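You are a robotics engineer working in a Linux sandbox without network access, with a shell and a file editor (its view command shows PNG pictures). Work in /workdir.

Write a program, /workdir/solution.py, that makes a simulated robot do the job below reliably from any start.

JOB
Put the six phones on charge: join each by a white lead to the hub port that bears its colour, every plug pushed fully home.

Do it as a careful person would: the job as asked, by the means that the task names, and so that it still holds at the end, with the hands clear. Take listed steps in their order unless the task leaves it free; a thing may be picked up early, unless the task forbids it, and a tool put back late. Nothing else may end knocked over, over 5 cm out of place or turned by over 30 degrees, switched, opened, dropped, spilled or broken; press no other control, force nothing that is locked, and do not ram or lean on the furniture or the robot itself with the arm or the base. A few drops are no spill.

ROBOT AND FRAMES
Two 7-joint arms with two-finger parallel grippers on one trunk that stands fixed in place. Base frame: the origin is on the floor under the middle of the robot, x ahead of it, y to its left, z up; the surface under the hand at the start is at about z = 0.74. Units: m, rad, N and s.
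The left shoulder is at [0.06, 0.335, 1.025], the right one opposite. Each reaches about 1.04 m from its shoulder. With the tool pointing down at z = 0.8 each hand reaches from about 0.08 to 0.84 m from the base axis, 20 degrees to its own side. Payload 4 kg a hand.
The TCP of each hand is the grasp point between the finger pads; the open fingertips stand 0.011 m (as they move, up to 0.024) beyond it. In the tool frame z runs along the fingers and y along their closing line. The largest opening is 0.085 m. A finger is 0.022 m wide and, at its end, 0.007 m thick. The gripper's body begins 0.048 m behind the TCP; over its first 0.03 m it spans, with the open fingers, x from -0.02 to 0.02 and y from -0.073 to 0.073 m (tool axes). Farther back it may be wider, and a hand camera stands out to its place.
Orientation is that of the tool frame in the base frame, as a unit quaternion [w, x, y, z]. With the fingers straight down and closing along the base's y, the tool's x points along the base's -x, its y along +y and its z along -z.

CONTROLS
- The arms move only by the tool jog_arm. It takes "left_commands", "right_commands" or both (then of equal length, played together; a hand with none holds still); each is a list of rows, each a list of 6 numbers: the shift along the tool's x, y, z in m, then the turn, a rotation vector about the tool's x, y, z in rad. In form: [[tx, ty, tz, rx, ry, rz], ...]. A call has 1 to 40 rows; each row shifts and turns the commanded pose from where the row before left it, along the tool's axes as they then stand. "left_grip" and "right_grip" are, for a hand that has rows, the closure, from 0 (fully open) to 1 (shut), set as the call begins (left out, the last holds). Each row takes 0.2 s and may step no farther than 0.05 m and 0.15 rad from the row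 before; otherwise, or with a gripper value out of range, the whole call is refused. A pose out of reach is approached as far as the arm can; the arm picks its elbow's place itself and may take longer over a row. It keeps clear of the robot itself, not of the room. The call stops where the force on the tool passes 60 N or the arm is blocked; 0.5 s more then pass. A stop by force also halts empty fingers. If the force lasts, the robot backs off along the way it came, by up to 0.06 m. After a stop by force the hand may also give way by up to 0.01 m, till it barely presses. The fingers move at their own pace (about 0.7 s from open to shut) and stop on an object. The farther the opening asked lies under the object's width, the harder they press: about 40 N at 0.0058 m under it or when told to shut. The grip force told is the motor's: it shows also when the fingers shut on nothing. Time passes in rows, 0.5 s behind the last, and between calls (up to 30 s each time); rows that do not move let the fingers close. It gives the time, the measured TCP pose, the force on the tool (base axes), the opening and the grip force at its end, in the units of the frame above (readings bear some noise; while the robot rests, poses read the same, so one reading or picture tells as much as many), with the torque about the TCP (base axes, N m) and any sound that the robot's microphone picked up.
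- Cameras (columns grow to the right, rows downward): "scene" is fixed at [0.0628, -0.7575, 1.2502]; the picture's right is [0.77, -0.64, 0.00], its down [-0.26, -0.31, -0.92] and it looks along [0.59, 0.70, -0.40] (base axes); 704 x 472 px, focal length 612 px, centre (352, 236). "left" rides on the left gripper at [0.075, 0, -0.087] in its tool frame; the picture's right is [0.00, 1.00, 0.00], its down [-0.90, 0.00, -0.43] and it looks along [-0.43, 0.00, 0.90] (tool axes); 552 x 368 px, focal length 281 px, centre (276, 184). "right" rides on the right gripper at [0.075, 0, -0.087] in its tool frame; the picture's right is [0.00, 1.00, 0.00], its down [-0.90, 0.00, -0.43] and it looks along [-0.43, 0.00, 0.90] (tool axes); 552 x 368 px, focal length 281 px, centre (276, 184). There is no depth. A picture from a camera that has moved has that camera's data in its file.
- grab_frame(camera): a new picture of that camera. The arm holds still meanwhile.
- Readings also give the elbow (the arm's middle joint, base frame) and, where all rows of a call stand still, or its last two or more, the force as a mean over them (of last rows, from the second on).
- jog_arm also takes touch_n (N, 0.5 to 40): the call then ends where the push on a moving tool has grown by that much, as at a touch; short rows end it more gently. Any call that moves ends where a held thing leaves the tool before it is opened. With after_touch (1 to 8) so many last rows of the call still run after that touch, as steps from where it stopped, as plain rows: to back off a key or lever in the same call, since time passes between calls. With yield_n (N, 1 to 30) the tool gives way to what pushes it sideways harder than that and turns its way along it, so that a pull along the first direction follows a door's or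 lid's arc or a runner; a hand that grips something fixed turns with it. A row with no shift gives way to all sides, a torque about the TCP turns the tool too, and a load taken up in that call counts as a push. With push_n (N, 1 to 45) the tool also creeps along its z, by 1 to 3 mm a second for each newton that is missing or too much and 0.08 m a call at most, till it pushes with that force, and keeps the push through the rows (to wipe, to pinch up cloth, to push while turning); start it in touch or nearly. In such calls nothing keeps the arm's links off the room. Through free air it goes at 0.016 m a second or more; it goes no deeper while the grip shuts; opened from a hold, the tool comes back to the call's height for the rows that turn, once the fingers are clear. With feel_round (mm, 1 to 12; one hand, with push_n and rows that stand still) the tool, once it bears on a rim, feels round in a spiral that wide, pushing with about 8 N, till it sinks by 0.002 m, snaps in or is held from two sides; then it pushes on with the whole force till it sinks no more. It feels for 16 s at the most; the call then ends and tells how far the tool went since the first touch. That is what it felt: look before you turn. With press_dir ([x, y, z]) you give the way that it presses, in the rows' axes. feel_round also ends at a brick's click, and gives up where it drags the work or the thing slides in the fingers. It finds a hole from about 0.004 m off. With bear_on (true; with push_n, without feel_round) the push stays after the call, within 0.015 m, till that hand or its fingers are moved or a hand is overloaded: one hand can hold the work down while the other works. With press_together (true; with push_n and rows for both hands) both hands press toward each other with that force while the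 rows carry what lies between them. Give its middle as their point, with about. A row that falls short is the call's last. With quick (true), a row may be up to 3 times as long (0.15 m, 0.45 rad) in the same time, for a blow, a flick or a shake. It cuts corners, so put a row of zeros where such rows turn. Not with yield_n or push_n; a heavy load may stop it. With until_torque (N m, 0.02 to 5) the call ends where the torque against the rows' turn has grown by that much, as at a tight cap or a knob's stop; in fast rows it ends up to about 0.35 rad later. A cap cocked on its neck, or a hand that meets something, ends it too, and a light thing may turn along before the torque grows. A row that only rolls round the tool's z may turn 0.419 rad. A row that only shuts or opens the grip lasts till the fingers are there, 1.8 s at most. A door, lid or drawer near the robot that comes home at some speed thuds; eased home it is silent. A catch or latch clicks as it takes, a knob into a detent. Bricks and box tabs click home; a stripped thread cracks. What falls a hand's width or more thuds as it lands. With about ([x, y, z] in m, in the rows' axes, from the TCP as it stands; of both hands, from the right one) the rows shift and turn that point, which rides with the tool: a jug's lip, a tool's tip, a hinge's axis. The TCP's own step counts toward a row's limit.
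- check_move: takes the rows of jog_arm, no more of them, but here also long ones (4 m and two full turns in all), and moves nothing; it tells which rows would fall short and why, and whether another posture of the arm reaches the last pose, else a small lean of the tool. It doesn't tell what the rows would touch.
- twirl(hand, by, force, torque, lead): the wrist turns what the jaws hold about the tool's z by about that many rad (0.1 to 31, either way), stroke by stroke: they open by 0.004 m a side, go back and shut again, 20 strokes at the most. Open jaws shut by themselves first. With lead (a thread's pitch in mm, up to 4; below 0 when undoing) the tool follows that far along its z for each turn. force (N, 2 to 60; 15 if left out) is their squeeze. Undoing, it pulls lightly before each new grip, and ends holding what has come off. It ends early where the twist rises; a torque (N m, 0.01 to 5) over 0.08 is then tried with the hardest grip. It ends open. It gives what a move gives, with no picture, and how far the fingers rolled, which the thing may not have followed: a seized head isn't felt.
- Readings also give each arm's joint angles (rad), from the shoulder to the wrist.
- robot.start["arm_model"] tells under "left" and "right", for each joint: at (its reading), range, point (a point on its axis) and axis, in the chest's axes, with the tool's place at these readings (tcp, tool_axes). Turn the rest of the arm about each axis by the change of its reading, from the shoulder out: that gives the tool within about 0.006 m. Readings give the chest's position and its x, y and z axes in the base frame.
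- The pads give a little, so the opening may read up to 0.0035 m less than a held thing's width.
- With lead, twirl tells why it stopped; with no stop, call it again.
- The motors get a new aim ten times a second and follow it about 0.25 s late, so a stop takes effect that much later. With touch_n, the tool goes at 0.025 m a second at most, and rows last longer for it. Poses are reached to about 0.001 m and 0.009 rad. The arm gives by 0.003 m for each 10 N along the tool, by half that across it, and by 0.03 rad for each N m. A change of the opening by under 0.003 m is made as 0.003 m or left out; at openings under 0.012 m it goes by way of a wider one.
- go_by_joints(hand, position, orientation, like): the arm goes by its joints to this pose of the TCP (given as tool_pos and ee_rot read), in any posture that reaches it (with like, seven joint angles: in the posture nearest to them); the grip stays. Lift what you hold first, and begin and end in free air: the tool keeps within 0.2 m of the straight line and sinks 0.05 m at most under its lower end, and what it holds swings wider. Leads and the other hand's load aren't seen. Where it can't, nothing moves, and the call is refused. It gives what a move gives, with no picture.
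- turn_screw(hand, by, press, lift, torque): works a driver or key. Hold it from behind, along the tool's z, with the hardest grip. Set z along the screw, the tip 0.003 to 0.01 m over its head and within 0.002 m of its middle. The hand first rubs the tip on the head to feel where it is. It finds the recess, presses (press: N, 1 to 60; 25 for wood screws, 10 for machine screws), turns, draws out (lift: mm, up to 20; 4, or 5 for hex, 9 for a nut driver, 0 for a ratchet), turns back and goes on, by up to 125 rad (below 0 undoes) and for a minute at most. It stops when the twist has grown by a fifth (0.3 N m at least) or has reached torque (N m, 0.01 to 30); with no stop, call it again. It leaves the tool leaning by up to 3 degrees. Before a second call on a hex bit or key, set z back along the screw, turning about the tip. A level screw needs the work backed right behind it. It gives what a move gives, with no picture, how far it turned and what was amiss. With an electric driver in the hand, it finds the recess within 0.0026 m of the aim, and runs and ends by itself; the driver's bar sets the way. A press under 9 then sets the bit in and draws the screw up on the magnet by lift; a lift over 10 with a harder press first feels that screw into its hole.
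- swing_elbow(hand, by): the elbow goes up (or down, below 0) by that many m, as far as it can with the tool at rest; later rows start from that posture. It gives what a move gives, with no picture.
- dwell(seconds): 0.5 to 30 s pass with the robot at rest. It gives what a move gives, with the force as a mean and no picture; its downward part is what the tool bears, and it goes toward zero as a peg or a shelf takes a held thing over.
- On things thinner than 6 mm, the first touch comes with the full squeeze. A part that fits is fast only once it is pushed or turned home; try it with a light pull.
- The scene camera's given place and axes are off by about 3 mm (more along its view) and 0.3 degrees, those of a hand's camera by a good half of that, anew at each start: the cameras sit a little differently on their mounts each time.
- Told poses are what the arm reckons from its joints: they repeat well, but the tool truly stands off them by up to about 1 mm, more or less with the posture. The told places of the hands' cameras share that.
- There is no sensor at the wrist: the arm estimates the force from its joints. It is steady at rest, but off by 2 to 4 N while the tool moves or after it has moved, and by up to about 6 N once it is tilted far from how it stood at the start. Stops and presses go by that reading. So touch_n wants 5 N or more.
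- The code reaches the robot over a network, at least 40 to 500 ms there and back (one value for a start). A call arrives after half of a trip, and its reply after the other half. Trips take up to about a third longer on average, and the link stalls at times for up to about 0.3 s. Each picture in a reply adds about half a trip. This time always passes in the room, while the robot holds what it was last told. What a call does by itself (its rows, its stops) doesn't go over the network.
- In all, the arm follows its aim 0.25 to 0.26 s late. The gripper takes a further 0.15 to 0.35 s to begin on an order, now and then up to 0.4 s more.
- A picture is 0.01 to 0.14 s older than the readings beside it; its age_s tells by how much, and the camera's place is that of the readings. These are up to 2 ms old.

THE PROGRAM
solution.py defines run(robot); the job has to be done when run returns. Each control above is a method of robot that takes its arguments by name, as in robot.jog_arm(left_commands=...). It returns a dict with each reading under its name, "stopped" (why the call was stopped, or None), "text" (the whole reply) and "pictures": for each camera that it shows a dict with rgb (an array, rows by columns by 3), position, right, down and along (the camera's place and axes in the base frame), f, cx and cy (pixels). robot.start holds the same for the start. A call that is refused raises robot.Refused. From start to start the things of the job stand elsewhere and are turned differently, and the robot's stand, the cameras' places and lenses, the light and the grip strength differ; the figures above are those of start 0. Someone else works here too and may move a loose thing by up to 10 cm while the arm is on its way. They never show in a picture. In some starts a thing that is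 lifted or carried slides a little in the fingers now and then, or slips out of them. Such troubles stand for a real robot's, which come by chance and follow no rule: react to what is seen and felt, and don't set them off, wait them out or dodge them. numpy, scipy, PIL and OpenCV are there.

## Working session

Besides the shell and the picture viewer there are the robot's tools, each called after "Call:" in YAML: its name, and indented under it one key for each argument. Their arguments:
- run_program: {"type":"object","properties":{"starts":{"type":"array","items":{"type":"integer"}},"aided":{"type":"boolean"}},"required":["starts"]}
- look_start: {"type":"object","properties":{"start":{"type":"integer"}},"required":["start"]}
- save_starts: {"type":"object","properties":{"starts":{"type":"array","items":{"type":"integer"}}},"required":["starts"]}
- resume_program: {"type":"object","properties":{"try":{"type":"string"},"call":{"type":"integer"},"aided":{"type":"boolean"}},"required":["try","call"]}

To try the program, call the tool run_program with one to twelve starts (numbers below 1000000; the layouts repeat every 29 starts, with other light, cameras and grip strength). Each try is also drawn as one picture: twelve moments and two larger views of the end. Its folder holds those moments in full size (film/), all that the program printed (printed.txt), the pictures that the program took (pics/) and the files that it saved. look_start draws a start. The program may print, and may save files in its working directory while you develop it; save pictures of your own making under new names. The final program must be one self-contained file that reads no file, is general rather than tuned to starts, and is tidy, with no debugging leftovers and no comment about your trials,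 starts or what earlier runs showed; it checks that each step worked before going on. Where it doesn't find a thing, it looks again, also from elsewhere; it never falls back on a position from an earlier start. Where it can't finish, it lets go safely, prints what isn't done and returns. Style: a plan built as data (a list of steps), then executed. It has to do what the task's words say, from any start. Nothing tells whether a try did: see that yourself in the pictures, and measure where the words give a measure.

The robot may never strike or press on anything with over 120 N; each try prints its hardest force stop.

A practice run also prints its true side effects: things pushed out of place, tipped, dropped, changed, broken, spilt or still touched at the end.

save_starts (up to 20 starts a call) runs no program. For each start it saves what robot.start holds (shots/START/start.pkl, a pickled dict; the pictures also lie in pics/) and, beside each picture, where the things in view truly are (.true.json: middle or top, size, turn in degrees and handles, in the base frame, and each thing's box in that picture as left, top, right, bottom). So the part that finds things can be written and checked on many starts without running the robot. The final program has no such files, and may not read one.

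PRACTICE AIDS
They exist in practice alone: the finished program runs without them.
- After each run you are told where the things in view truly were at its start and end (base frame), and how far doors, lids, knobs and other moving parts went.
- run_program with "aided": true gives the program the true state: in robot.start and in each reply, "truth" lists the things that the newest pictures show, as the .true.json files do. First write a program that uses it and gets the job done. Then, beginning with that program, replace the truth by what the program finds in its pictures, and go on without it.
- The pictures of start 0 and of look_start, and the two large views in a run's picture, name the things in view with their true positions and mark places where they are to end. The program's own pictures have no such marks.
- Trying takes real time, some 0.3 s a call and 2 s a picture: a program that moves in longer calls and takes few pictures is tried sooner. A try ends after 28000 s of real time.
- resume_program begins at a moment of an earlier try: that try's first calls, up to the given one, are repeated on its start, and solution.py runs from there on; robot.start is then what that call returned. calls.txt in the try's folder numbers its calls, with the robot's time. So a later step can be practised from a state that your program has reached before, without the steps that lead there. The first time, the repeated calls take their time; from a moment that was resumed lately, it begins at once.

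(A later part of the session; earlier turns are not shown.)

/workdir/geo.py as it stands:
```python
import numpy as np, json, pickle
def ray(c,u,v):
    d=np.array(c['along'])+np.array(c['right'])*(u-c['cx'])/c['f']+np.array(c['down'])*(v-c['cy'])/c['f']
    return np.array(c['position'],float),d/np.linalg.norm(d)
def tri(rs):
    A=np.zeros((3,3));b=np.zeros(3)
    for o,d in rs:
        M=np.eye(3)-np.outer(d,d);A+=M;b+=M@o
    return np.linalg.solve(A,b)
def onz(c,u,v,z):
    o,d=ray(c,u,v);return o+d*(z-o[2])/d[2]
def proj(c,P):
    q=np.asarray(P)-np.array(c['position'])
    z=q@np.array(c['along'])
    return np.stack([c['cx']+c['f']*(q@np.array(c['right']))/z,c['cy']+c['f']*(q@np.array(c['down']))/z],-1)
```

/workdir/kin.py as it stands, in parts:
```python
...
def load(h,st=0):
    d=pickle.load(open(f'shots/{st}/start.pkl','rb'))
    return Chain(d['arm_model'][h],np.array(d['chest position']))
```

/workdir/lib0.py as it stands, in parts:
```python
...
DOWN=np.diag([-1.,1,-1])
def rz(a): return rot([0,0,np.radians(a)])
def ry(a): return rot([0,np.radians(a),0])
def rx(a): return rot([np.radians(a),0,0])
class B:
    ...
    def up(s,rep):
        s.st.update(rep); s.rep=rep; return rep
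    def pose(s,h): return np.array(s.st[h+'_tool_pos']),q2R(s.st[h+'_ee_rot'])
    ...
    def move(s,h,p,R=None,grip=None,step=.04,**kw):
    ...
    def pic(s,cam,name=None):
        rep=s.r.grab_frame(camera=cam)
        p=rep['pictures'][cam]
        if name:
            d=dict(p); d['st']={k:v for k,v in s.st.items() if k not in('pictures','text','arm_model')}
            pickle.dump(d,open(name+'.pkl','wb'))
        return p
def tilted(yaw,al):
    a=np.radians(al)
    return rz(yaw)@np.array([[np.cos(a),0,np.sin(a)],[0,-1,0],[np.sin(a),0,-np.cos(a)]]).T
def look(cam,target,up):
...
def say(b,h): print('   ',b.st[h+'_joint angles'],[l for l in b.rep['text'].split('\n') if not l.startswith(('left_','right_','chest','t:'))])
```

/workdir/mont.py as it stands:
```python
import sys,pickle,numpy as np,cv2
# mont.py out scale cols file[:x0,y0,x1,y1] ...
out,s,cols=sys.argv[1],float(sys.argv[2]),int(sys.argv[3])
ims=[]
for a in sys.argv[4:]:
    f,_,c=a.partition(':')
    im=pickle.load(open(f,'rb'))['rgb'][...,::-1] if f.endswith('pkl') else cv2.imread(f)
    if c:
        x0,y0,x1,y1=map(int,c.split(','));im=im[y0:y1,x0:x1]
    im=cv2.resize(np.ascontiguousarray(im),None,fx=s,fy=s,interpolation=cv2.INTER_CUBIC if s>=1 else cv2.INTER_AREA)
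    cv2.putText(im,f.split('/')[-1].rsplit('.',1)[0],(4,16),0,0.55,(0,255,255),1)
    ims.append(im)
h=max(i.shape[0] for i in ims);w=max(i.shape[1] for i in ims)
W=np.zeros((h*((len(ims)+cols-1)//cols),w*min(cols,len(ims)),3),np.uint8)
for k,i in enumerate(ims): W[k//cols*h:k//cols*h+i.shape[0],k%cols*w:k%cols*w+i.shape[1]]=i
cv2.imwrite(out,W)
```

View /workdir/v/a.png

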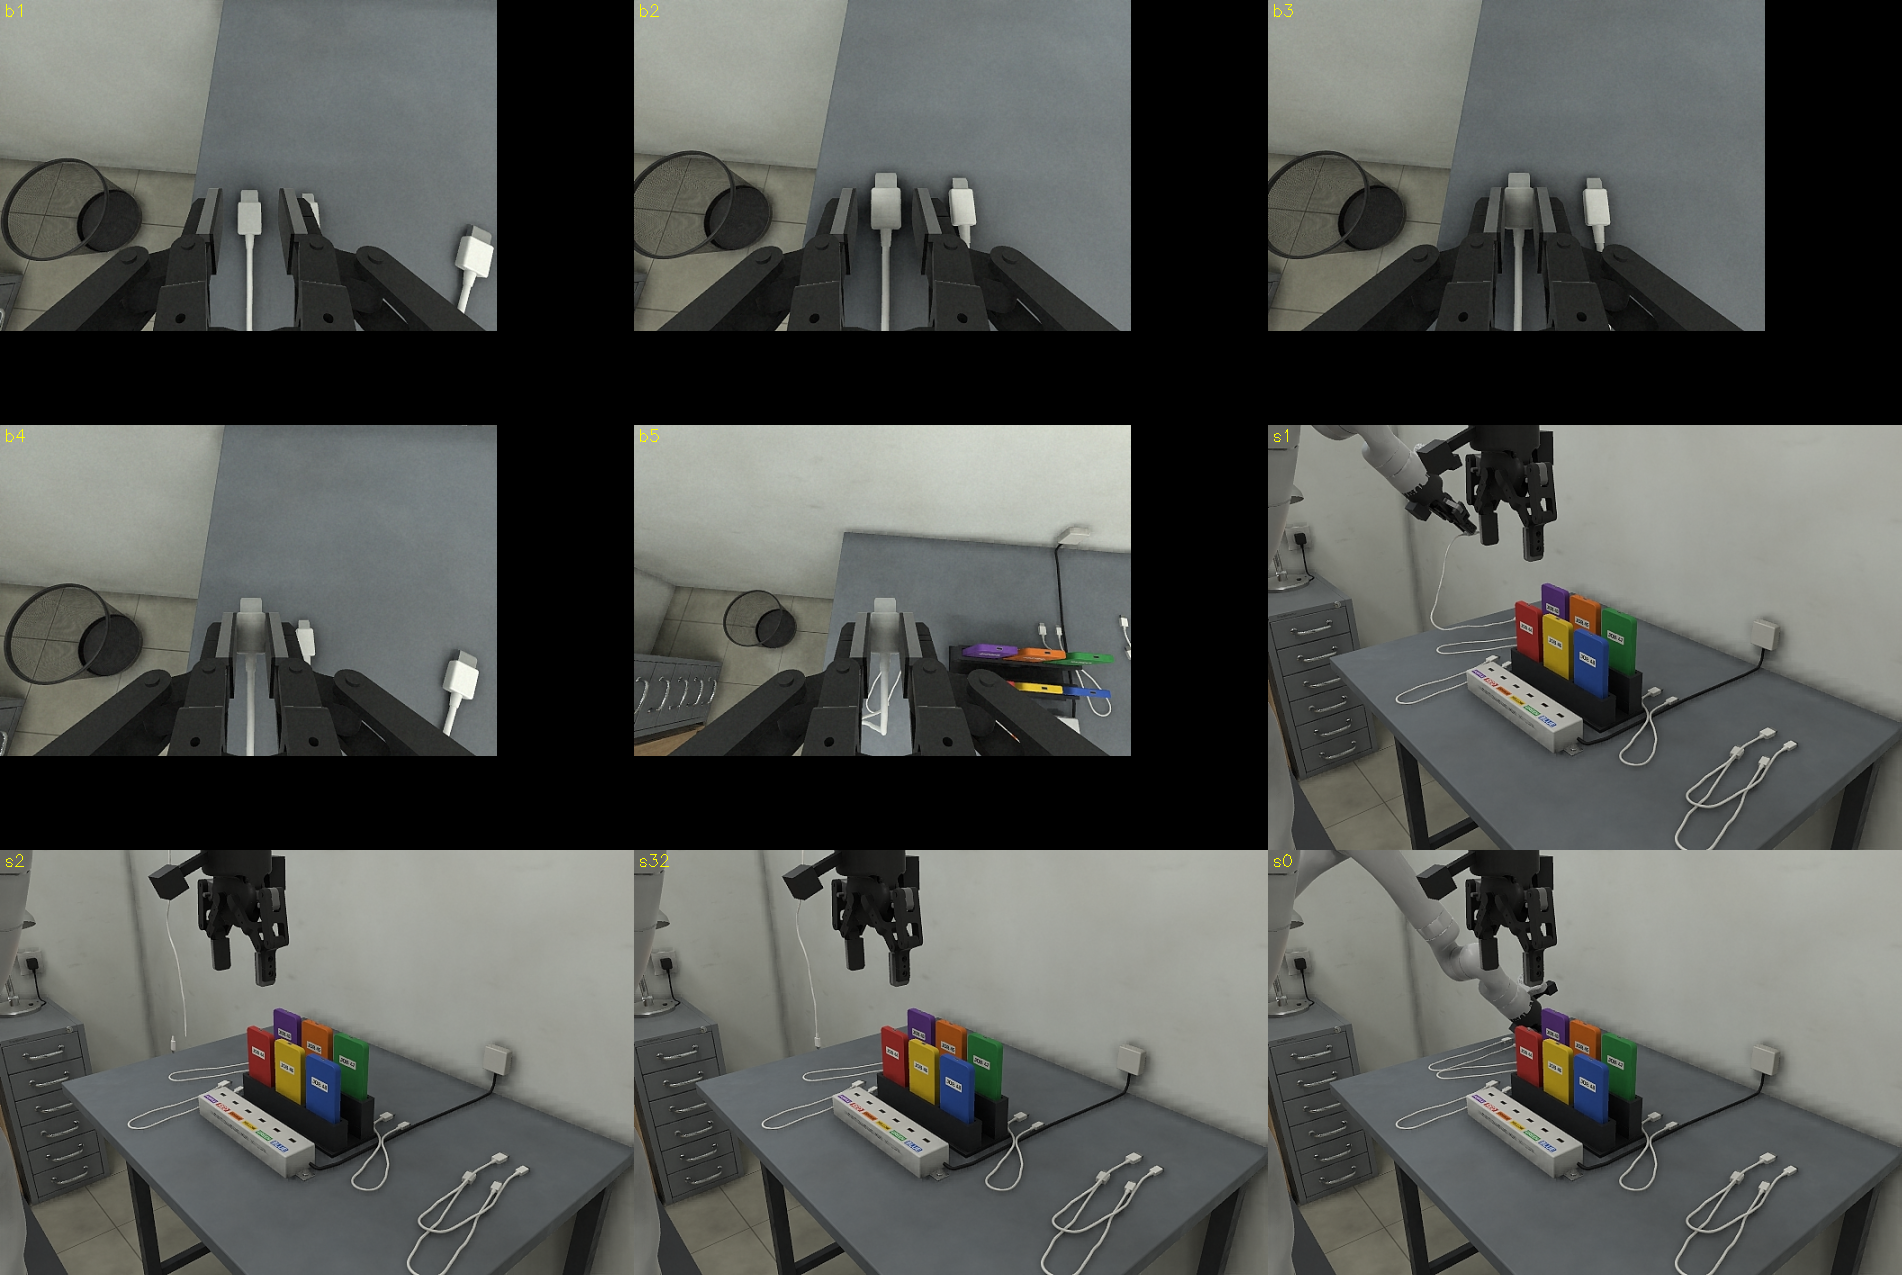

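```bash
cd /workdir; cat >> lib0.py <<'E'
def roll(b,h,ang):
    n=int(np.ceil(abs(ang)/0.3))
    rep=b.up(b.r.jog_arm(**{h+'_commands':[[0,0,0,0,0,ang/n]]*n})); say(b,h)
def plugs(b,cam='scene'):
    return [(x['name'][0],x['centre'],x.get('yaw'),x.get('tilt')) for x in b.r.grab_frame(camera=cam)['truth'] if x['centre'][2]>0.755 and 'plug' in x['name']]
def extra(rep): return [l for l in rep['text'].split('\n') if not l.startswith(('left_','right_','chest','t:','left joints','right joints'))]
E
cat lib0.py > solution.py; cat >> solution.py <<'E'
def run(robot):
    b=B(robot);h='left'
    b.up(robot.dwell(seconds=0.5))
    b.move(h,[0.47,0.15,1.25],tilted(0,45));say(b,h)
    roll(b,h,-np.pi)
    R=ry(-45)@DOWN
    b.move(h,[0.47,0.15,1.0],R);say(b,h)
    tip=np.array([0.0096,0,0.0401])
    port=np.array([0.5235,0.056,0.780])
    b.move(h,port+[0,0,0.04]-R@tip,R);say(b,h)
    b.pic(h,'c0')
    p,Rr=look(np.array([0.52,-0.10,0.85]),port+[0,0,0.01],np.array([0,0,-1.]))
    b.move('right',[0.45,-0.2,0.95],rz(90)@DOWN)
    b.move('right',[0.50,-0.06,0.84],rz(90)@ry(-40)@DOWN);say(b,'right')
    b.move(h,port+[0,0,0.004]-R@tip,R);say(b,h)
    b.pic(h,'c1');b.pic('right','c2');print(plugs(b,'left'))
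    b.move(h,port+[0,0,-0.012]-R@tip,R,step=0.002,touch_n=6);print(extra(b.rep))
    b.pic(h,'c3');b.pic('right','c4');print(plugs(b,'left'))
    rep=b.up(robot.jog_arm(left_commands=[[0]*6]*3,push_n=25,feel_round=4,press_dir=list(R.T@[0,0,-1.])))
    print(rep['text']); print('tip',b.pose(h)[0]+b.pose(h)[1]@tip)
    b.pic(h,'c5');b.pic('right','c6');print(plugs(b,'left'))
    b.pic('scene','c7')
E
```

```text
(no output)
```

Call:
resume_program:
  try: "runs/004_start0"
  call: 40
  aided: true

```text
start 0: the program ran to its end; ended at 60 s after 21 calls; force stops 0; side effects: charge lead a is still touched; picture: runs/005_start0/film.png
truly, at the start (base frame, m): white charging lead middle [0.623, 0.325, 0.742]; large lead plug middle [0.748, 0.356, 0.744], turned -85.0 degrees; small lead plug middle [0.751, 0.314, 0.743], turned -85.0 degrees; white charging lead middle [0.611, 0.237, 0.742]; large lead plug middle [0.735, 0.205, 0.744], turned -114.0 degrees; small lead plug middle [0.718, 0.167, 0.743], turned -114.0 degrees; white charging lead middle [0.465, 0.127, 0.742]; large lead plug middle [0.585, 0.161, 0.744], turned -75.0 degrees; small lead plug middle [0.596, 0.12, 0.743], turned -75.0 degrees; white charging lead middle [0.64, -0.23, 0.744]; large lead plug middle [0.744, -0.152, 0.744], turned -89.0 degrees; small lead plug middle [0.744, -0.194, 0.743], turned -89.0 degrees; white charging lead middle [0.658, -0.397, 0.745]; large lead plug middle [0.784, -0.367, 0.744], turned -94.0 degrees; small lead plug middle [0.781, -0.409, 0.743], turned -94.0 degrees; white charging lead middle [0.585, -0.422, 0.742]
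truly, at the end (base frame, m): white charging lead middle [0.524, 0.008, 0.792]; large lead plug middle [0.522, 0.055, 0.793], turned 90.0 degrees; small lead plug middle [0.561, 0.137, 0.751], turned -20.0 degrees; white charging lead middle [0.608, 0.231, 0.742]; large lead plug middle [0.735, 0.205, 0.744], turned -110.0 degrees; small lead plug middle [0.718, 0.167, 0.743], turned -114.0 degrees; white charging lead middle [0.465, 0.127, 0.742]; large lead plug middle [0.585, 0.161, 0.744], turned -75.0 degrees; small lead plug middle [0.596, 0.12, 0.743], turned -75.0 degrees; white charging lead middle [0.64, -0.23, 0.744]; white charging lead middle [0.658, -0.397, 0.745]; large lead plug middle [0.784, -0.367, 0.744], turned -94.0 degrees; small lead plug middle [0.781, -0.409, 0.743], turned -94.0 degrees; white charging lead middle [0.585, -0.422, 0.742]; large lead plug middle [0.702, -0.367, 0.744], turned -74.0 degrees; small lead plug middle [0.713, -0.408, 0.743], turned -74.0 degrees
 joints allow a turn about the tool's z of: [6.283, -0.349]"]
move right [ 0.45 -0.2   0.95] err mm [-3.6 -1.   8.8] deg [ 0.24  0.08 -5.68] F [2.2, -0.7, 0.4] w 0.0853 None t 52.3
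move right [ 0.5  -0.06  0.84] err mm [ -41.1 -101.    86. ] deg [-29.1    1.29  -4.5 ] F [0.4, -1.7, 0.7] w 0.0853 None t 53.2
    [-0.281, 1.571, -2.262, 1.801, 1.401, 2.051, 3.054] ['right hand out of reach, approached as far as the arm can: row 2 (row 2: joint 6, 7 at its end (1 is at the shoulder); short by 0.011 m and 0.035 rad)', "right joints allow a turn about the tool's z of: [6.283, 0.0]"]
move left [0.5019 0.056  0.8191] err mm [-0.4332 -0.4    -0.3432] deg [ 0.   -0.03  0.  ] F [1.4, 0.0, 1.3] w 0.0159 None t 54.1
    [1.077, 0.723, 0.264, 2.187, -1.038, -0.499, -2.969] ["left joints allow a turn about the tool's z of: [6.283, -0.175]"]
[('l', [0.523, 0.056, 0.804], 89.0, 1)]
move left [0.5019 0.056  0.8031] err mm [-0.0332  0.1    13.1568] deg [-0.21 -0.18 -0.09] F [1.2, -0.2, 1.4] w 0.0159 stopped in row 5 (left hand): the force on the tool changed by as much as was asked; the commanded pose now lies on the row's line, as far along as the tool got t 55.9
["stopped in row 5 (left hand): the force on the tool changed by as much as was asked; the commanded pose now lies on the row's line, as far along as the tool got"]
[('l', [0.524, 0.056, 0.801], 89.0, 1)]
t: 59.8
left_tool_pos: [0.4993, 0.0546, 0.8059]
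left_ee_rot: [0.419, -0.007, 0.908, 0.0]
left_ft_force: [2.5, 0.3, -0.2]
left_mean force: [-1.59, 0.71, 11.82]
left_moment: [0.27, 0.42, -0.13]
left_width: 0.0159
left_grasp_force: 40.1
left_joint angles: [1.011, 0.798, 0.105, 2.211, -1.018, -0.726, -3.051]
left_elbow: [0.225, 0.077, 1.3179]
right_tool_pos: [0.4591, -0.1614, 0.9264]
right_ee_rot: [0.069, -0.674, 0.733, 0.065]
right_ft_force: [0.7, -1.4, -0.5]
right_mean force: [0.69, -1.55, -0.1]
right_moment: [0.06, 0.21, -0.1]
right_width: 0.0853
right_grasp_force: 0.0
right_joint angles: [-0.283, 1.569, -2.26, 1.801, 1.401, 2.049, 3.054]
right_elbow: [0.4599, -0.462, 1.031]
left joints allow a turn about the tool's z of: [6.109, -0.175]
the left tool went since the first touch: [-0.0021, -0.0012, -0.0099]
chest position: [0.0001, 0.0, 1.0248]
chest axes: [[1.0, 0.0, -0.0001], [0.0, 1.0, 0.0], [0.0001, 0.0, 1.0]]
heard: snap
stopped in row 3 (left hand): it sank and bears again, or is held from two sides; the commanded pose is now the measured one
tip [0.5236 0.0547 0.7726]
[('l', [0.522, 0.055, 0.793], 90.0, 0)]
```

```bash
cd /workdir/runs/005_start0; head -14 printed.txt | cut -c1-200; python3 ../../mont.py ../../v/a.png 1.1 3 c{1,3,5,2,6,7}.pkl
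```

```text
move left [0.47 0.15 1.25] err mm [ 0.4  0.9 -0.7] deg [ 0.34 -0.39 -0.23] F [1.4, 0.1, 0.1] w 0.0159 None t 41.5
    [2.412, 0.398, 2.269, 1.641, -0.166, 0.976, -0.188] ["left joints allow a turn about the tool's z of: [3.665, -1.396]"]
    [2.059, 0.625, 2.311, 1.641, -0.62, 1.136, -2.948] ["left joints allow a turn about the tool's z of: [6.283, 0.0]"]
move left [0.47 0.15 1.  ] err mm [-0.3 -0.4  0.2] deg [ 0.19 -0.18 -0.17] F [0.7, -0.7, 0.3] w 0.0159 None t 47.2
    [1.977, 0.557, 1.733, 2.297, -1.019, 0.283, -2.676] ["left joints allow a turn about the tool's z of: [6.283, -0.175]"]
move left [0.5019 0.056  0.8551] err mm [-0.6332 -0.1    -0.9432] deg [-0.21  0.23 -0.09] F [-0.2, 0.5, 1.2] w 0.0159 None t 49.2
    [1.206, 0.646, 0.445, 2.183, -1.133, -0.363, -2.859] ["left joints allow a turn about the tool's z of: [6.283, -0.349]"]
move right [ 0.45 -0.2   0.95] err mm [-3.6 -1.   8.8] deg [ 0.24  0.08 -5.68] F [2.2, -0.7, 0.4] w 0.0853 None t 52.3
move right [ 0.5  -0.06  0.84] err mm [ -41.1 -101.    86. ] deg [-29.1    1.29  -4.5 ] F [0.4, -1.7, 0.7] w 0.0853 None t 53.2
    [-0.281, 1.571, -2.262, 1.801, 1.401, 2.051, 3.054] ['right hand out of reach, approached as far as the arm can: row 2 (row 2: joint 6, 7 at its end (1 is at the shoulder); short by 0.011 m and 0.
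move left [0.5019 0.056  0.8191] err mm [-0.4332 -0.4    -0.3432] deg [ 0.   -0.03  0.  ] F [1.4, 0.0, 1.3] w 0.0159 None t 54.1
    [1.077, 0.723, 0.264, 2.187, -1.038, -0.499, -2.969] ["left joints allow a turn about the tool's z of: [6.283, -0.175]"]
[('l', [0.523, 0.056, 0.804], 89.0, 1)]
move left [0.5019 0.056  0.8031] err mm [-0.0332  0.1    13.1568] deg [-0.21 -0.18 -0.09] F [1.2, -0.2, 1.4] w 0.0159 stopped in row 5 (left hand): the force on the tool changed by as much as was aske
```

View /workdir/v/a.png

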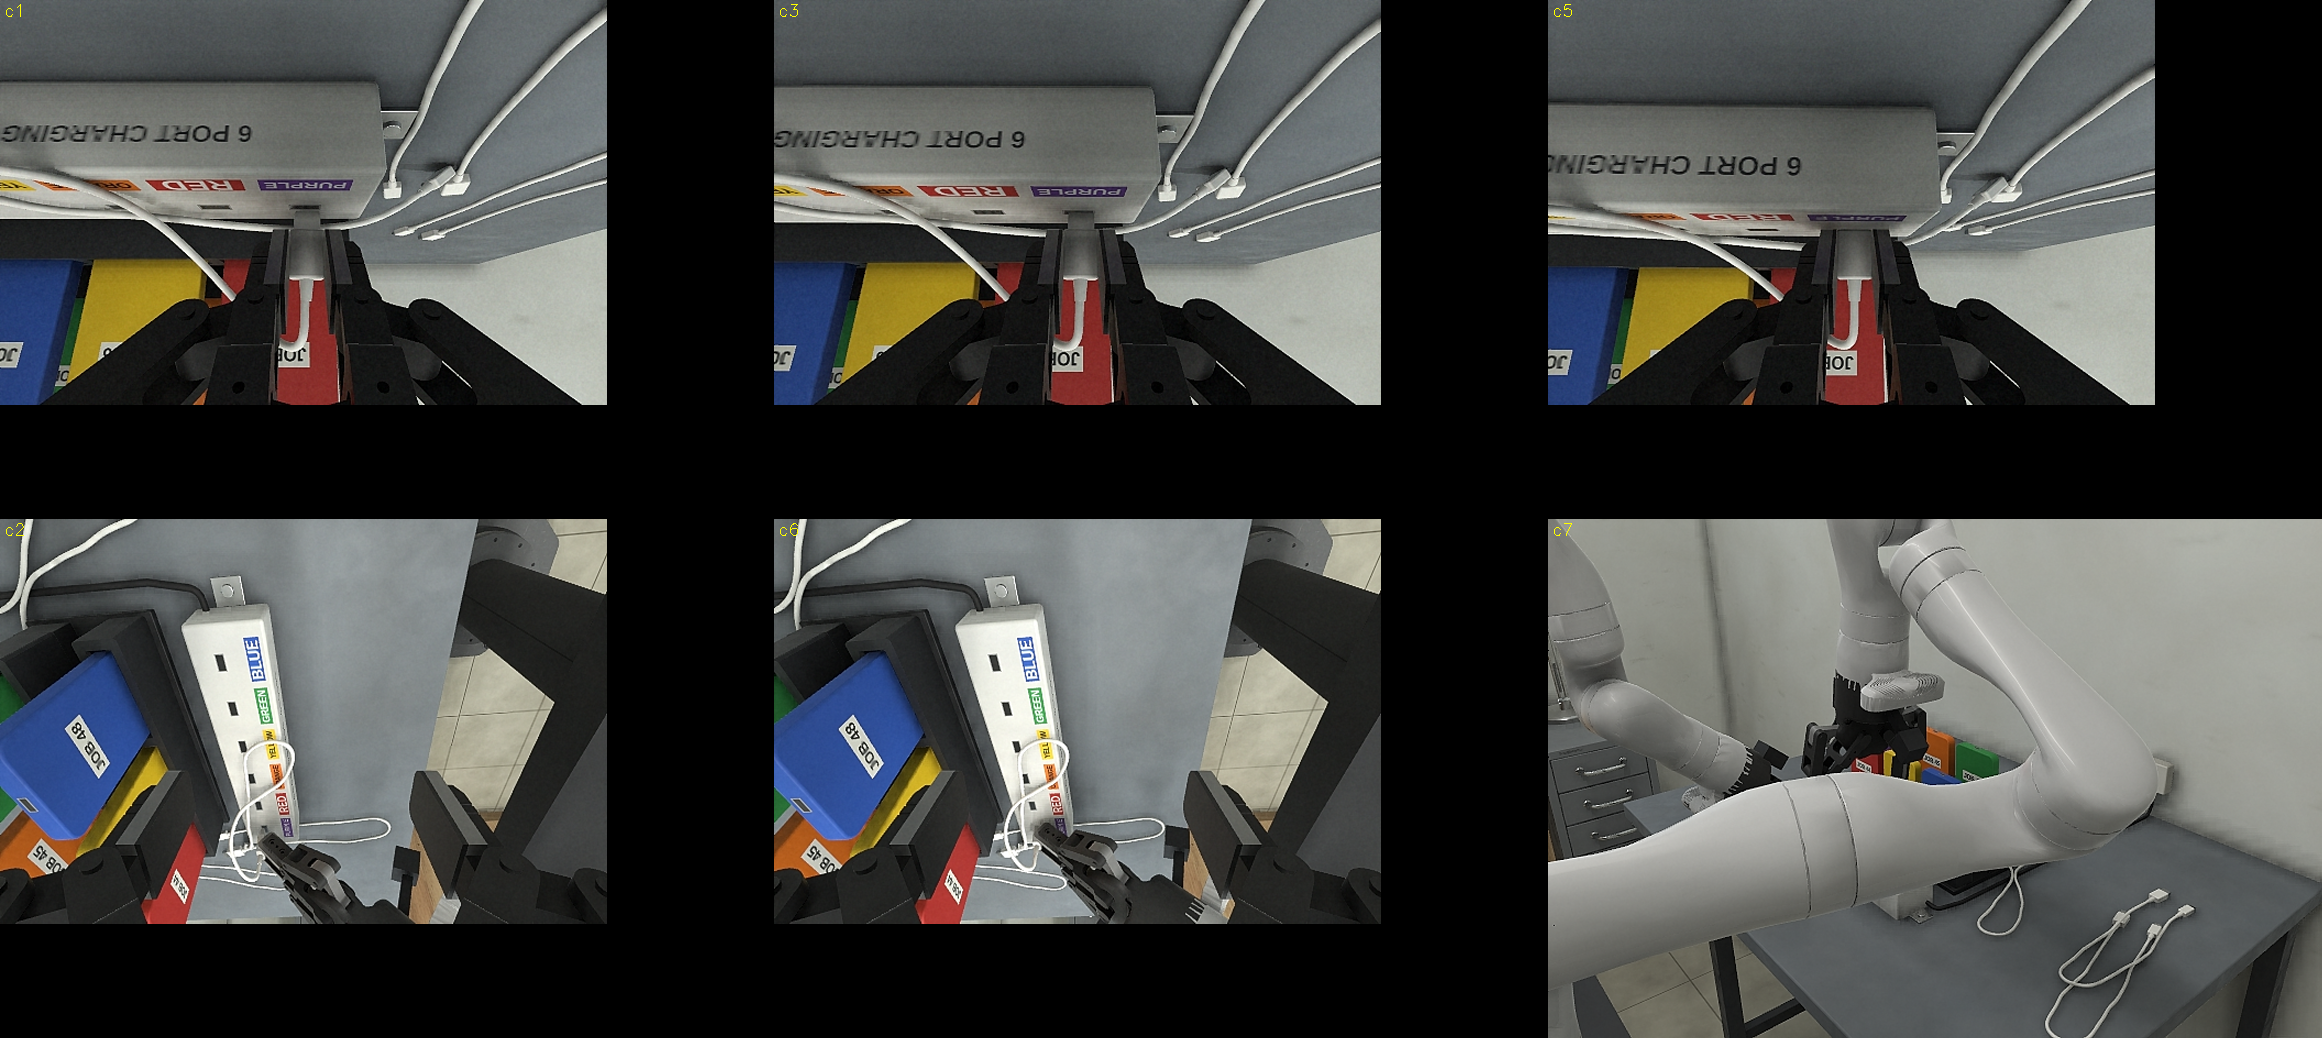

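```bash
cd /workdir; tail -8 runs/005_start0/calls.txt; cat lib0.py > solution.py; cat >> solution.py <<'E'
def run(robot):
    b=B(robot);h='left'
    b.up(robot.dwell(seconds=0.5))
    p0,R0=b.pose(h)
    port=np.array([0.5222,0.0547,0.781])
    tip=R0.T@(port-[0,0,0.0085]-p0); print('tip',tip)
    def pull():
        p,R=b.pose(h)
        for i in range(5):
            rep=b.up(robot.jog_arm(left_commands=[list(R.T@[0,0,.0025])+[0,0,0]]))
            print('  pull',round(b.pose(h)[0][2]-p[2],4),b.st['left_ft_force'],extra(rep))
        b.move(h,p+[0,0,0.016],R)
    pull(); print(plugs(b,'left'))
    for dx,dy,pit,yaw,rol in [(0,0,0,0,0),(.003,0,0,0,0),(-.003,.002,0,0,0),(0,0,5,0,0),(0,0,0,5,0),(0,0,0,0,4),(0,0,-9,0,0)]:
        R=rx(rol)@rz(yaw)@ry(pit)@R0
        print('TEST',dx,dy,pit,yaw,rol)
        b.move(h,port+[dx,dy,0.004]-R@tip,R)
        t=b.st['t']
        b.move(h,port+[dx,dy,-0.012]-R@tip,R,step=0.002,touch_n=6)
        print('  tip',b.pose(h)[0]+b.pose(h)[1]@tip-port,extra(b.rep)[:-1])
        rep=b.up(robot.jog_arm(left_commands=[[0]*6]*3,push_n=25,feel_round=5,press_dir=list(R.T@[0,0,-1.])))
        print('  ',extra(rep),b.st['left_ft_force'],b.st['left_moment'],'tip',b.pose(h)[0]+b.pose(h)[1]@tip-port,b.st['t']-t,plugs(b,'left'))
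        p,R=b.pose(h)
        b.move(h,p+[0,0,0.02],R,step=0.003);print(extra(b.rep),plugs(b,'left'))
E
```

```text
54 55.9 s grab_frame
55 56.0 s grab_frame
56 56.0 s grab_frame
57 59.8 s jog_arm
58 59.9 s grab_frame
59 60.0 s grab_frame
60 60.0 s grab_frame
61 60.1 s grab_frame
```

Call:
resume_program:
  try: "runs/005_start0"
  call: 61
  aided: true

```text
start 0: the program ran to its end; ended at 207 s after 50 calls; force stops 0; side effects: charge lead a is still touched; picture: runs/006_start0/film.png
truly, at the start (base frame, m): white charging lead middle [0.623, 0.325, 0.742]; large lead plug middle [0.748, 0.356, 0.744], turned -85.0 degrees; small lead plug middle [0.751, 0.314, 0.743], turned -85.0 degrees; white charging lead middle [0.611, 0.237, 0.742]; large lead plug middle [0.735, 0.205, 0.744], turned -114.0 degrees; small lead plug middle [0.718, 0.167, 0.743], turned -114.0 degrees; white charging lead middle [0.465, 0.127, 0.742]; large lead plug middle [0.585, 0.161, 0.744], turned -75.0 degrees; small lead plug middle [0.596, 0.12, 0.743], turned -75.0 degrees; white charging lead middle [0.64, -0.23, 0.744]; large lead plug middle [0.744, -0.152, 0.744], turned -89.0 degrees; small lead plug middle [0.744, -0.194, 0.743], turned -89.0 degrees; white charging lead middle [0.658, -0.397, 0.745]; large lead plug middle [0.784, -0.367, 0.744], turned -94.0 degrees; small lead plug middle [0.781, -0.409, 0.743], turned -94.0 degrees; white charging lead middle [0.585, -0.422, 0.742]
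truly, at the end (base frame, m): white charging lead middle [0.554, 0.005, 0.79]; large lead plug middle [0.512, 0.063, 0.816], turned 90.0 degrees; small lead plug middle [0.546, 0.135, 0.752], turned -5.0 degrees; white charging lead middle [0.608, 0.231, 0.742]; large lead plug middle [0.735, 0.205, 0.744], turned -110.0 degrees; small lead plug middle [0.718, 0.167, 0.743], turned -114.0 degrees; white charging lead middle [0.465, 0.127, 0.742]; large lead plug middle [0.585, 0.161, 0.744], turned -75.0 degrees; small lead plug middle [0.596, 0.12, 0.743], turned -75.0 degrees; white charging lead middle [0.64, -0.23, 0.744]; white charging lead middle [0.658, -0.397, 0.745]; large lead plug middle [0.784, -0.367, 0.744], turned -94.0 degrees; small lead plug middle [0.781, -0.409, 0.743], turned -94.0 degrees; white charging lead middle [0.585, -0.422, 0.742]; large lead plug middle [0.702, -0.367, 0.744], turned -74.0 degrees; small lead plug middle [0.713, -0.408, 0.743], turned -74.0 degrees
]
TEST 0 0 0 5 0
move left [0.4995 0.0526 0.8186] err mm [ 0.5045 -0.2132  1.    ] deg [ 0.21 -0.02  0.02] F [0.8, 1.1, 0.3] w 0.0159 None t 141.6
move left [0.4995 0.0526 0.8026] err mm [-0.1955  0.1868  8.7   ] deg [ 0.25  0.19 -0.08] F [1.5, -0.3, 0.7] w 0.0159 stopped in row 7 (left hand): the force on the tool changed by as much as was asked; the commanded pose now lies on the row's line, as far along as the tool got t 143.6
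  tip [-0.0003  0.0003 -0.0034] []
   ['the left tool went since the first touch: [-0.0049, 0.0033, -0.0003]'] [-0.8, -4.9, 9.0] [0.2, 0.23, 0.08] tip [-0.0046  0.0032 -0.0036] 19.200000000000017 [('l', [0.515, 0.058, 0.8], 95.0, 30)]
move left [0.4946 0.0561 0.8308] err mm [ 0.8  4.4 -5.5] deg [0.29 0.48 0.15] F [0.9, -0.1, 0.0] w 0.0159 None t 162.8
[] [('l', [0.516, 0.062, 0.814], 95.0, 30)]
TEST 0 0 0 0 4
move left [0.4994 0.0523 0.8185] err mm [ 0.4    -0.7564 -0.2112] deg [ 0.31 -0.28 -0.04] F [2.0, -0.4, 0.8] w 0.0159 None t 163.6
move left [0.4994 0.0523 0.8025] err mm [-0.1     0.6436  8.6888] deg [-0.1   0.13  0.04] F [1.0, -0.8, 1.7] w 0.0159 stopped in row 7 (left hand): the force on the tool changed by as much as was asked; the commanded pose now lies on the row's line, as far along as the tool got t 165.6
  tip [-0.0002  0.0006 -0.0034] []
   ['the left tool went since the first touch: [0.0033, 0.0054, -0.0004]'] [-3.0, 0.7, 7.9] [0.14, 0.26, -0.1] tip [ 0.0032  0.0055 -0.0038] 19.200000000000017 [('l', [0.523, 0.059, 0.8], 90.0, 32)]
move left [0.5026 0.0579 0.8307] err mm [ 0.9  1.  -4.4] deg [ 0.25  0.26 -0.  ] F [1.2, 0.2, -0.5] w 0.0159 None t 184.8
[] [('l', [0.524, 0.06, 0.815], 90.0, 33)]
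TEST 0 0 -9 0 0
move left [0.4944 0.0546 0.8146] err mm [-0.1245  0.1     0.1804] deg [ 0.05 -0.02  0.03] F [1.9, -0.4, 1.9] w 0.0159 None t 185.8
move left [0.4944 0.0546 0.7986] err mm [-0.0245 -0.1     9.9804] deg [ 0.05 -0.02  0.03] F [1.4, -0.1, 1.5] w 0.0159 stopped in row 7 (left hand): the force on the tool changed by as much as was asked; the commanded pose now lies on the row's line, as far along as the tool got t 187.9
  tip [-0.     -0.0001 -0.002 ] []
   ['the left tool went since the first touch: [-0.0049, 0.0032, -0.0001]'] [-2.2, -6.0, 9.3] [0.34, -0.01, 0.18] tip [-0.0048  0.0025 -0.0021] 19.299999999999983 [('l', [0.511, 0.058, 0.801], 90.0, 23)]
move left [0.4894 0.0575 0.8283] err mm [ 1.3  4.8 -4.6] deg [0.3  0.31 0.17] F [1.7, 0.1, -0.4] w 0.0159 None t 207.1
[] [('l', [0.512, 0.063, 0.816], 90.0, 23)]
```

```bash
cd /workdir; head -40 runs/006_start0/printed.txt | sed 's/stopped in row.*got/STOP/; s/the left tool went since the first touch/went/' | cut -c1-260
```

```text
tip [0.0108 0.     0.0392]
  pull 0.0001 [2.5, -0.8, -4.1] []
  pull 0.0006 [1.9, -1.2, -9.9] []
  pull 0.0087 [-4.1, 0.1, -1.2] ['heard: pop']
  pull 0.0098 [0.9, -0.1, -0.9] []
  pull 0.0127 [0.4, 0.3, -0.4] []
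move left [0.4994 0.0546 0.8221] err mm [ 0.5  0.3 -0.1] deg [-0.05  0.    0.1 ] F [0.8, -0.4, -0.7] w 0.0159 None t 65.7
[('l', [0.522, 0.055, 0.809], 90.0, 2)]
TEST 0 0 0 0 0
move left [0.4994 0.0546 0.8186] err mm [-0.3 -0.9 -0.8] deg [0. 0. 0.] F [0.9, -0.3, 0.6] w 0.0159 None t 66.5
move left [0.4994 0.0546 0.8026] err mm [-0.2  0.   9.9] deg [-0.06 -0.   -0.15] F [0.7, -0.8, 1.4] w 0.0159 STOP t 68.2
  tip [-0.0002 -0.0001 -0.0021] []
   ['went: [0.0003, 0.0016, -0.0042]'] [-6.8, -1.1, 10.8] [0.24, 0.32, 0.1] tip [-0.      0.0004 -0.0069] 18.799999999999997 [('l', [0.522, 0.055, 0.796], 89.0, 2)]
move left [0.4994 0.0564 0.8277] err mm [ 3.7  1.5 -3.2] deg [ 0.26  0.25 -0.01] F [0.4, -0.8, 0.3] w 0.0159 None t 87.4
[] [('l', [0.526, 0.057, 0.812], 89.0, 3)]
TEST 0.003 0 0 0 0
move left [0.5024 0.0546 0.8186] err mm [-0.   0.3  0.4] deg [-0.31 -0.15 -0.14] F [0.2, -0.5, 1.0] w 0.0159 None t 88.2
move left [0.5024 0.0546 0.8026] err mm [-0.2 -0.1 11.6] deg [-0.1  -0.   -0.05] F [0.2, -0.5, 0.9] w 0.0159 STOP t 89.9
  tip [ 0.0028 -0.0002 -0.0004] []
   ['went: [-0.0042, 0.0005, -0.0095]', 'heard: snap', 'stopped in row 3 (left hand): it sank and bears again, or is held from two sides; the commanded pose is now the measured one'] [2.0, -0.4, 0.7] [0.23, 0.48, -0.01] tip [ 0.0019  0.0001 -0.0076] 6.79999999
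move left [0.4985 0.0547 0.8249] err mm [0.1 0.4 0.2] deg [-0.05 -0.1   0.1 ] F [0.5, -0.6, 1.0] w 0.0159 None t 97.0
['heard: pop'] [('l', [0.522, 0.055, 0.815], 91.0, 0)]
TEST -0.003 0.002 0 0 0
move left [0.4964 0.0566 0.8186] err mm [ 0.  -0.5 -0.5] deg [-0.05  0.26  0.1 ] F [1.3, 0.0, 1.3] w 0.0159 None t 97.9
move left [0.4964 0.0566 0.8026] err mm [ 0.1 -0.4 11.8] deg [-0.05  0.26  0.1 ] F [0.7, 0.0, 2.0] w 0.0159 STOP t 99.4
  tip [-0.0031  0.0016 -0.0003] []
   ['went: [-0.0035, 0.005, -0.0016]'] [-3.3, -2.7, 10.6] [0.24, 0.35, -0.11] tip [-0.0064  0.0065 -0.0016] 18.599999999999994 [('l', [0.514, 0.062, 0.801], 91.0, 21)]
move left [0.4929 0.0611 0.8329] err mm [ 2.1  4.1 -4.4] deg [0.27 0.41 0.5 ] F [1.0, 0.3, -0.4] w 0.0159 None t 118.8
[] [('l', [0.516, 0.066, 0.816], 92.0, 21)]
TEST 0 0 5 0 0
move left [0.5024 0.0546 0.8205] err mm [ 0.5848 -0.5     0.0407] deg [ 0.12 -0.23 -0.07] F [0.0, 1.1, 0.4] w 0.0159 None t 119.6
move left [0.5024 0.0546 0.8045] err mm [-0.3152  0.3     9.3407] deg [ 0.01 -0.38 -0.12] F [0.2, 1.0, 1.8] w 0.0159 STOP t 121.6
  tip [-0.0001  0.0003 -0.0025] []
   ['went: [-0.0047, -0.0037, -0.0017]'] [3.6, -4.8, 9.8] [0.21, 0.32, 0.02] tip [-0.0045 -0.0043 -0.0041] 19.099999999999994 [('l', [0.517, 0.051, 0.799], 90.0, 33)]
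move left [0.4974 0.0509 0.8321] err mm [-2.4  4.5 -6. ] deg [0.08 0.83 0.4 ] F [0.3, 0.3, 0.7] w 0.0159 None t 140.8
[] [('l', [0.515, 0.056, 0.813], 90.0, 34)]
TEST 0 0 0 5 0
move left [0.4995 0.0526 0.8186] err mm [ 0.5045 -0.2132  1.    ] deg [ 0.21 -0.02  0.02] F [0.8, 1.1, 0.3] w 0.0159 None t 141.6
move left [0.4995 0.0526 0.8026] err mm [-0.1955  0.1868  8.7   ] deg [ 0.25  0.19 -0.08] F [1.5, -0.3, 0.7] w 0.0159 STOP t 143.6
  tip [-0.0003  0.0003 -0.0034] []
```

```bash
cd /workdir
python3 - <<'E'
from geo import *
import cv2
np.set_printoptions(precision=3,suppress=True,linewidth=150)
out=[]
for s in range(29):
    d=pickle.load(open(f'shots/{s}/start.pkl','rb'))['pictures']
    res=[]
    for cam in ['left','right']:
        c=d[cam]; hsv=cv2.cvtColor(c['rgb'],cv2.COLOR_RGB2HSV)
        g=cv2.cvtColor(c['rgb'],cv2.COLOR_RGB2GRAY).astype(np.float32)
        bh=cv2.morphologyEx(g,cv2.MORPH_CLOSE,np.ones((15,25)))
        m=((g<0.55*bh)&(bh>110)).astype(np.uint8)
        n,lab,st,cen=cv2.connectedComponentsWithStats(m)
        P=[]
        for i in range(1,n):
            if 15<st[i,4]<200 and st[i,4]>0.6*st[i,2]*st[i,3] and 1.4<st[i,2]/st[i,3]<4:
                ring=cv2.dilate((lab==i).astype(np.uint8),np.ones((9,9)))>cv2.dilate((lab==i).astype(np.uint8),np.ones((5,5)))
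                if hsv[...,1][ring].max()<70 and g[ring].min()>100: P.append(onz(c,*cen[i],.781)[:2])
        P=np.array(sorted(P,key=lambda p:p[1]))
        if len(P)>=3: res.append((cam[0],len(P),P[0],P[-1],round(np.degrees(np.polyfit(P[:,1],P[:,0],1)[0]),1)))
    print(s,*res)
E
```

```text
0 ('l', 6, array([ 0.522, -0.153]), array([0.522, 0.056]), np.float64(0.0)) ('r', 6, array([ 0.524, -0.154]), array([0.524, 0.057]), np.float64(0.1))
1 ('l', 7, array([ 0.424, -0.154]), array([0.315, 0.137]), np.float64(-16.5)) ('r', 6, array([ 0.42 , -0.154]), array([0.42 , 0.057]), np.float64(-0.0))
2 ('l', 6, array([ 0.469, -0.107]), array([0.47 , 0.104]), np.float64(0.3)) ('r', 6, array([ 0.471, -0.106]), array([0.471, 0.106]), np.float64(0.0))
3 ('l', 5, array([ 0.422, -0.016]), array([0.422, 0.154]), np.float64(-0.3)) ('r', 6, array([ 0.422, -0.057]), array([0.422, 0.155]), np.float64(-0.1))
4 ('l', 6, array([ 0.371, -0.157]), array([0.371, 0.055]), np.float64(-0.1))
5 ('l', 5, array([ 0.372, -0.064]), array([0.373, 0.105]), np.float64(0.2)) ('r', 6, array([ 0.371, -0.108]), array([0.371, 0.101]), np.float64(-0.0))
6 ('l', 6, array([ 0.369, -0.157]), array([0.369, 0.054]), np.float64(-0.1)) ('r', 6, array([ 0.372, -0.156]), array([0.372, 0.053]), np.float64(-0.1))
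7 ('l', 7, array([ 0.521, -0.254]), array([0.432, 0.026]), np.float64(-13.3)) ('r', 6, array([ 0.522, -0.257]), array([ 0.52 , -0.048]), np.float64(-0.5))
8 ('l', 5, array([ 0.472, -0.065]), array([0.472, 0.104]), np.float64(-0.0)) ('r', 6, array([ 0.47 , -0.106]), array([0.471, 0.103]), np.float64(0.5))
9 ('l', 6, array([ 0.37, -0.16]), array([0.371, 0.051]), np.float64(0.4))
10 ('l', 5, array([ 0.42 , -0.113]), array([0.419, 0.054]), np.float64(-0.1)) ('r', 5, array([ 0.419, -0.155]), array([0.419, 0.014]), np.float64(0.1))
11 ('l', 4, array([ 0.418, -0.076]), array([0.418, 0.052]), np.float64(-0.0)) ('r', 6, array([ 0.409, -0.289]), array([0.42 , 0.016]), np.float64(2.1))
12 ('l', 5, array([ 0.37 , -0.214]), array([ 0.37 , -0.046]), np.float64(-0.0))
13 ('l', 7, array([ 0.522, -0.111]), array([0.522, 0.102]), np.float64(-3.3)) ('r', 7, array([ 0.501, -0.235]), array([0.521, 0.1  ]), np.float64(3.0))
14 ('l', 3, array([ 0.419, -0.084]), array([ 0.419, -0.   ]), np.float64(-0.2)) ('r', 6, array([ 0.421, -0.205]), array([0.421, 0.005]), np.float64(0.1))
15 ('l', 6, array([ 0.475, -0.104]), array([0.475, 0.105]), np.float64(-0.0)) ('r', 6, array([ 0.471, -0.106]), array([0.471, 0.104]), np.float64(0.0))
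16 ('r', 6, array([ 0.37 , -0.155]), array([0.369, 0.054]), np.float64(-0.1))
17 ('l', 6, array([ 0.472, -0.11 ]), array([0.471, 0.101]), np.float64(-0.0)) ('r', 6, array([ 0.469, -0.109]), array([0.47, 0.1 ]), np.float64(0.0))
18 ('l', 6, array([ 0.421, -0.206]), array([0.421, 0.005]), np.float64(-0.1)) ('r', 6, array([ 0.42 , -0.207]), array([0.42 , 0.004]), np.float64(0.0))
19 ('l', 3, array([ 0.369, -0.031]), array([0.369, 0.054]), np.float64(-0.0))
20 ('l', 6, array([ 0.369, -0.159]), array([0.369, 0.051]), np.float64(0.0)) ('r', 5, array([ 0.372, -0.156]), array([0.371, 0.013]), np.float64(-0.1))
21 ('l', 3, array([0.423, 0.022]), array([0.423, 0.106]), np.float64(-0.3)) ('r', 6, array([ 0.423, -0.105]), array([0.422, 0.107]), np.float64(-0.1))
22 ('l', 6, array([ 0.421, -0.154]), array([0.422, 0.056]), np.float64(0.1)) ('r', 6, array([ 0.422, -0.157]), array([0.422, 0.051]), np.float64(0.1))
23 ('l', 5, array([ 0.523, -0.117]), array([0.523, 0.053]), np.float64(-0.1)) ('r', 6, array([ 0.523, -0.156]), array([0.523, 0.056]), np.float64(-0.0))
24 ('l', 7, array([ 0.423, -0.208]), array([0.422, 0.004]), np.float64(-3.4)) ('r', 6, array([ 0.421, -0.203]), array([0.42 , 0.004]), np.float64(-0.4))
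25 ('l', 5, array([ 0.371, -0.213]), array([ 0.371, -0.044]), np.float64(-0.0)) ('r', 6, array([ 0.371, -0.253]), array([ 0.37 , -0.042]), np.float64(-0.2))
26 ('l', 4, array([ 0.421, -0.021]), array([0.421, 0.106]), np.float64(0.1)) ('r', 6, array([ 0.422, -0.105]), array([0.422, 0.105]), np.float64(-0.0))
27 ('l', 6, array([ 0.524, -0.21 ]), array([0.524, 0.001]), np.float64(-0.1)) ('r', 6, array([ 0.521, -0.207]), array([0.519, 0.002]), np.float64(-0.5))
28 ('l', 6, array([ 0.372, -0.205]), array([0.372, 0.004]), np.float64(0.1)) ('r', 6, array([ 0.408, -0.429]), array([ 0.37 , -0.037]), np.float64(-5.7))
```

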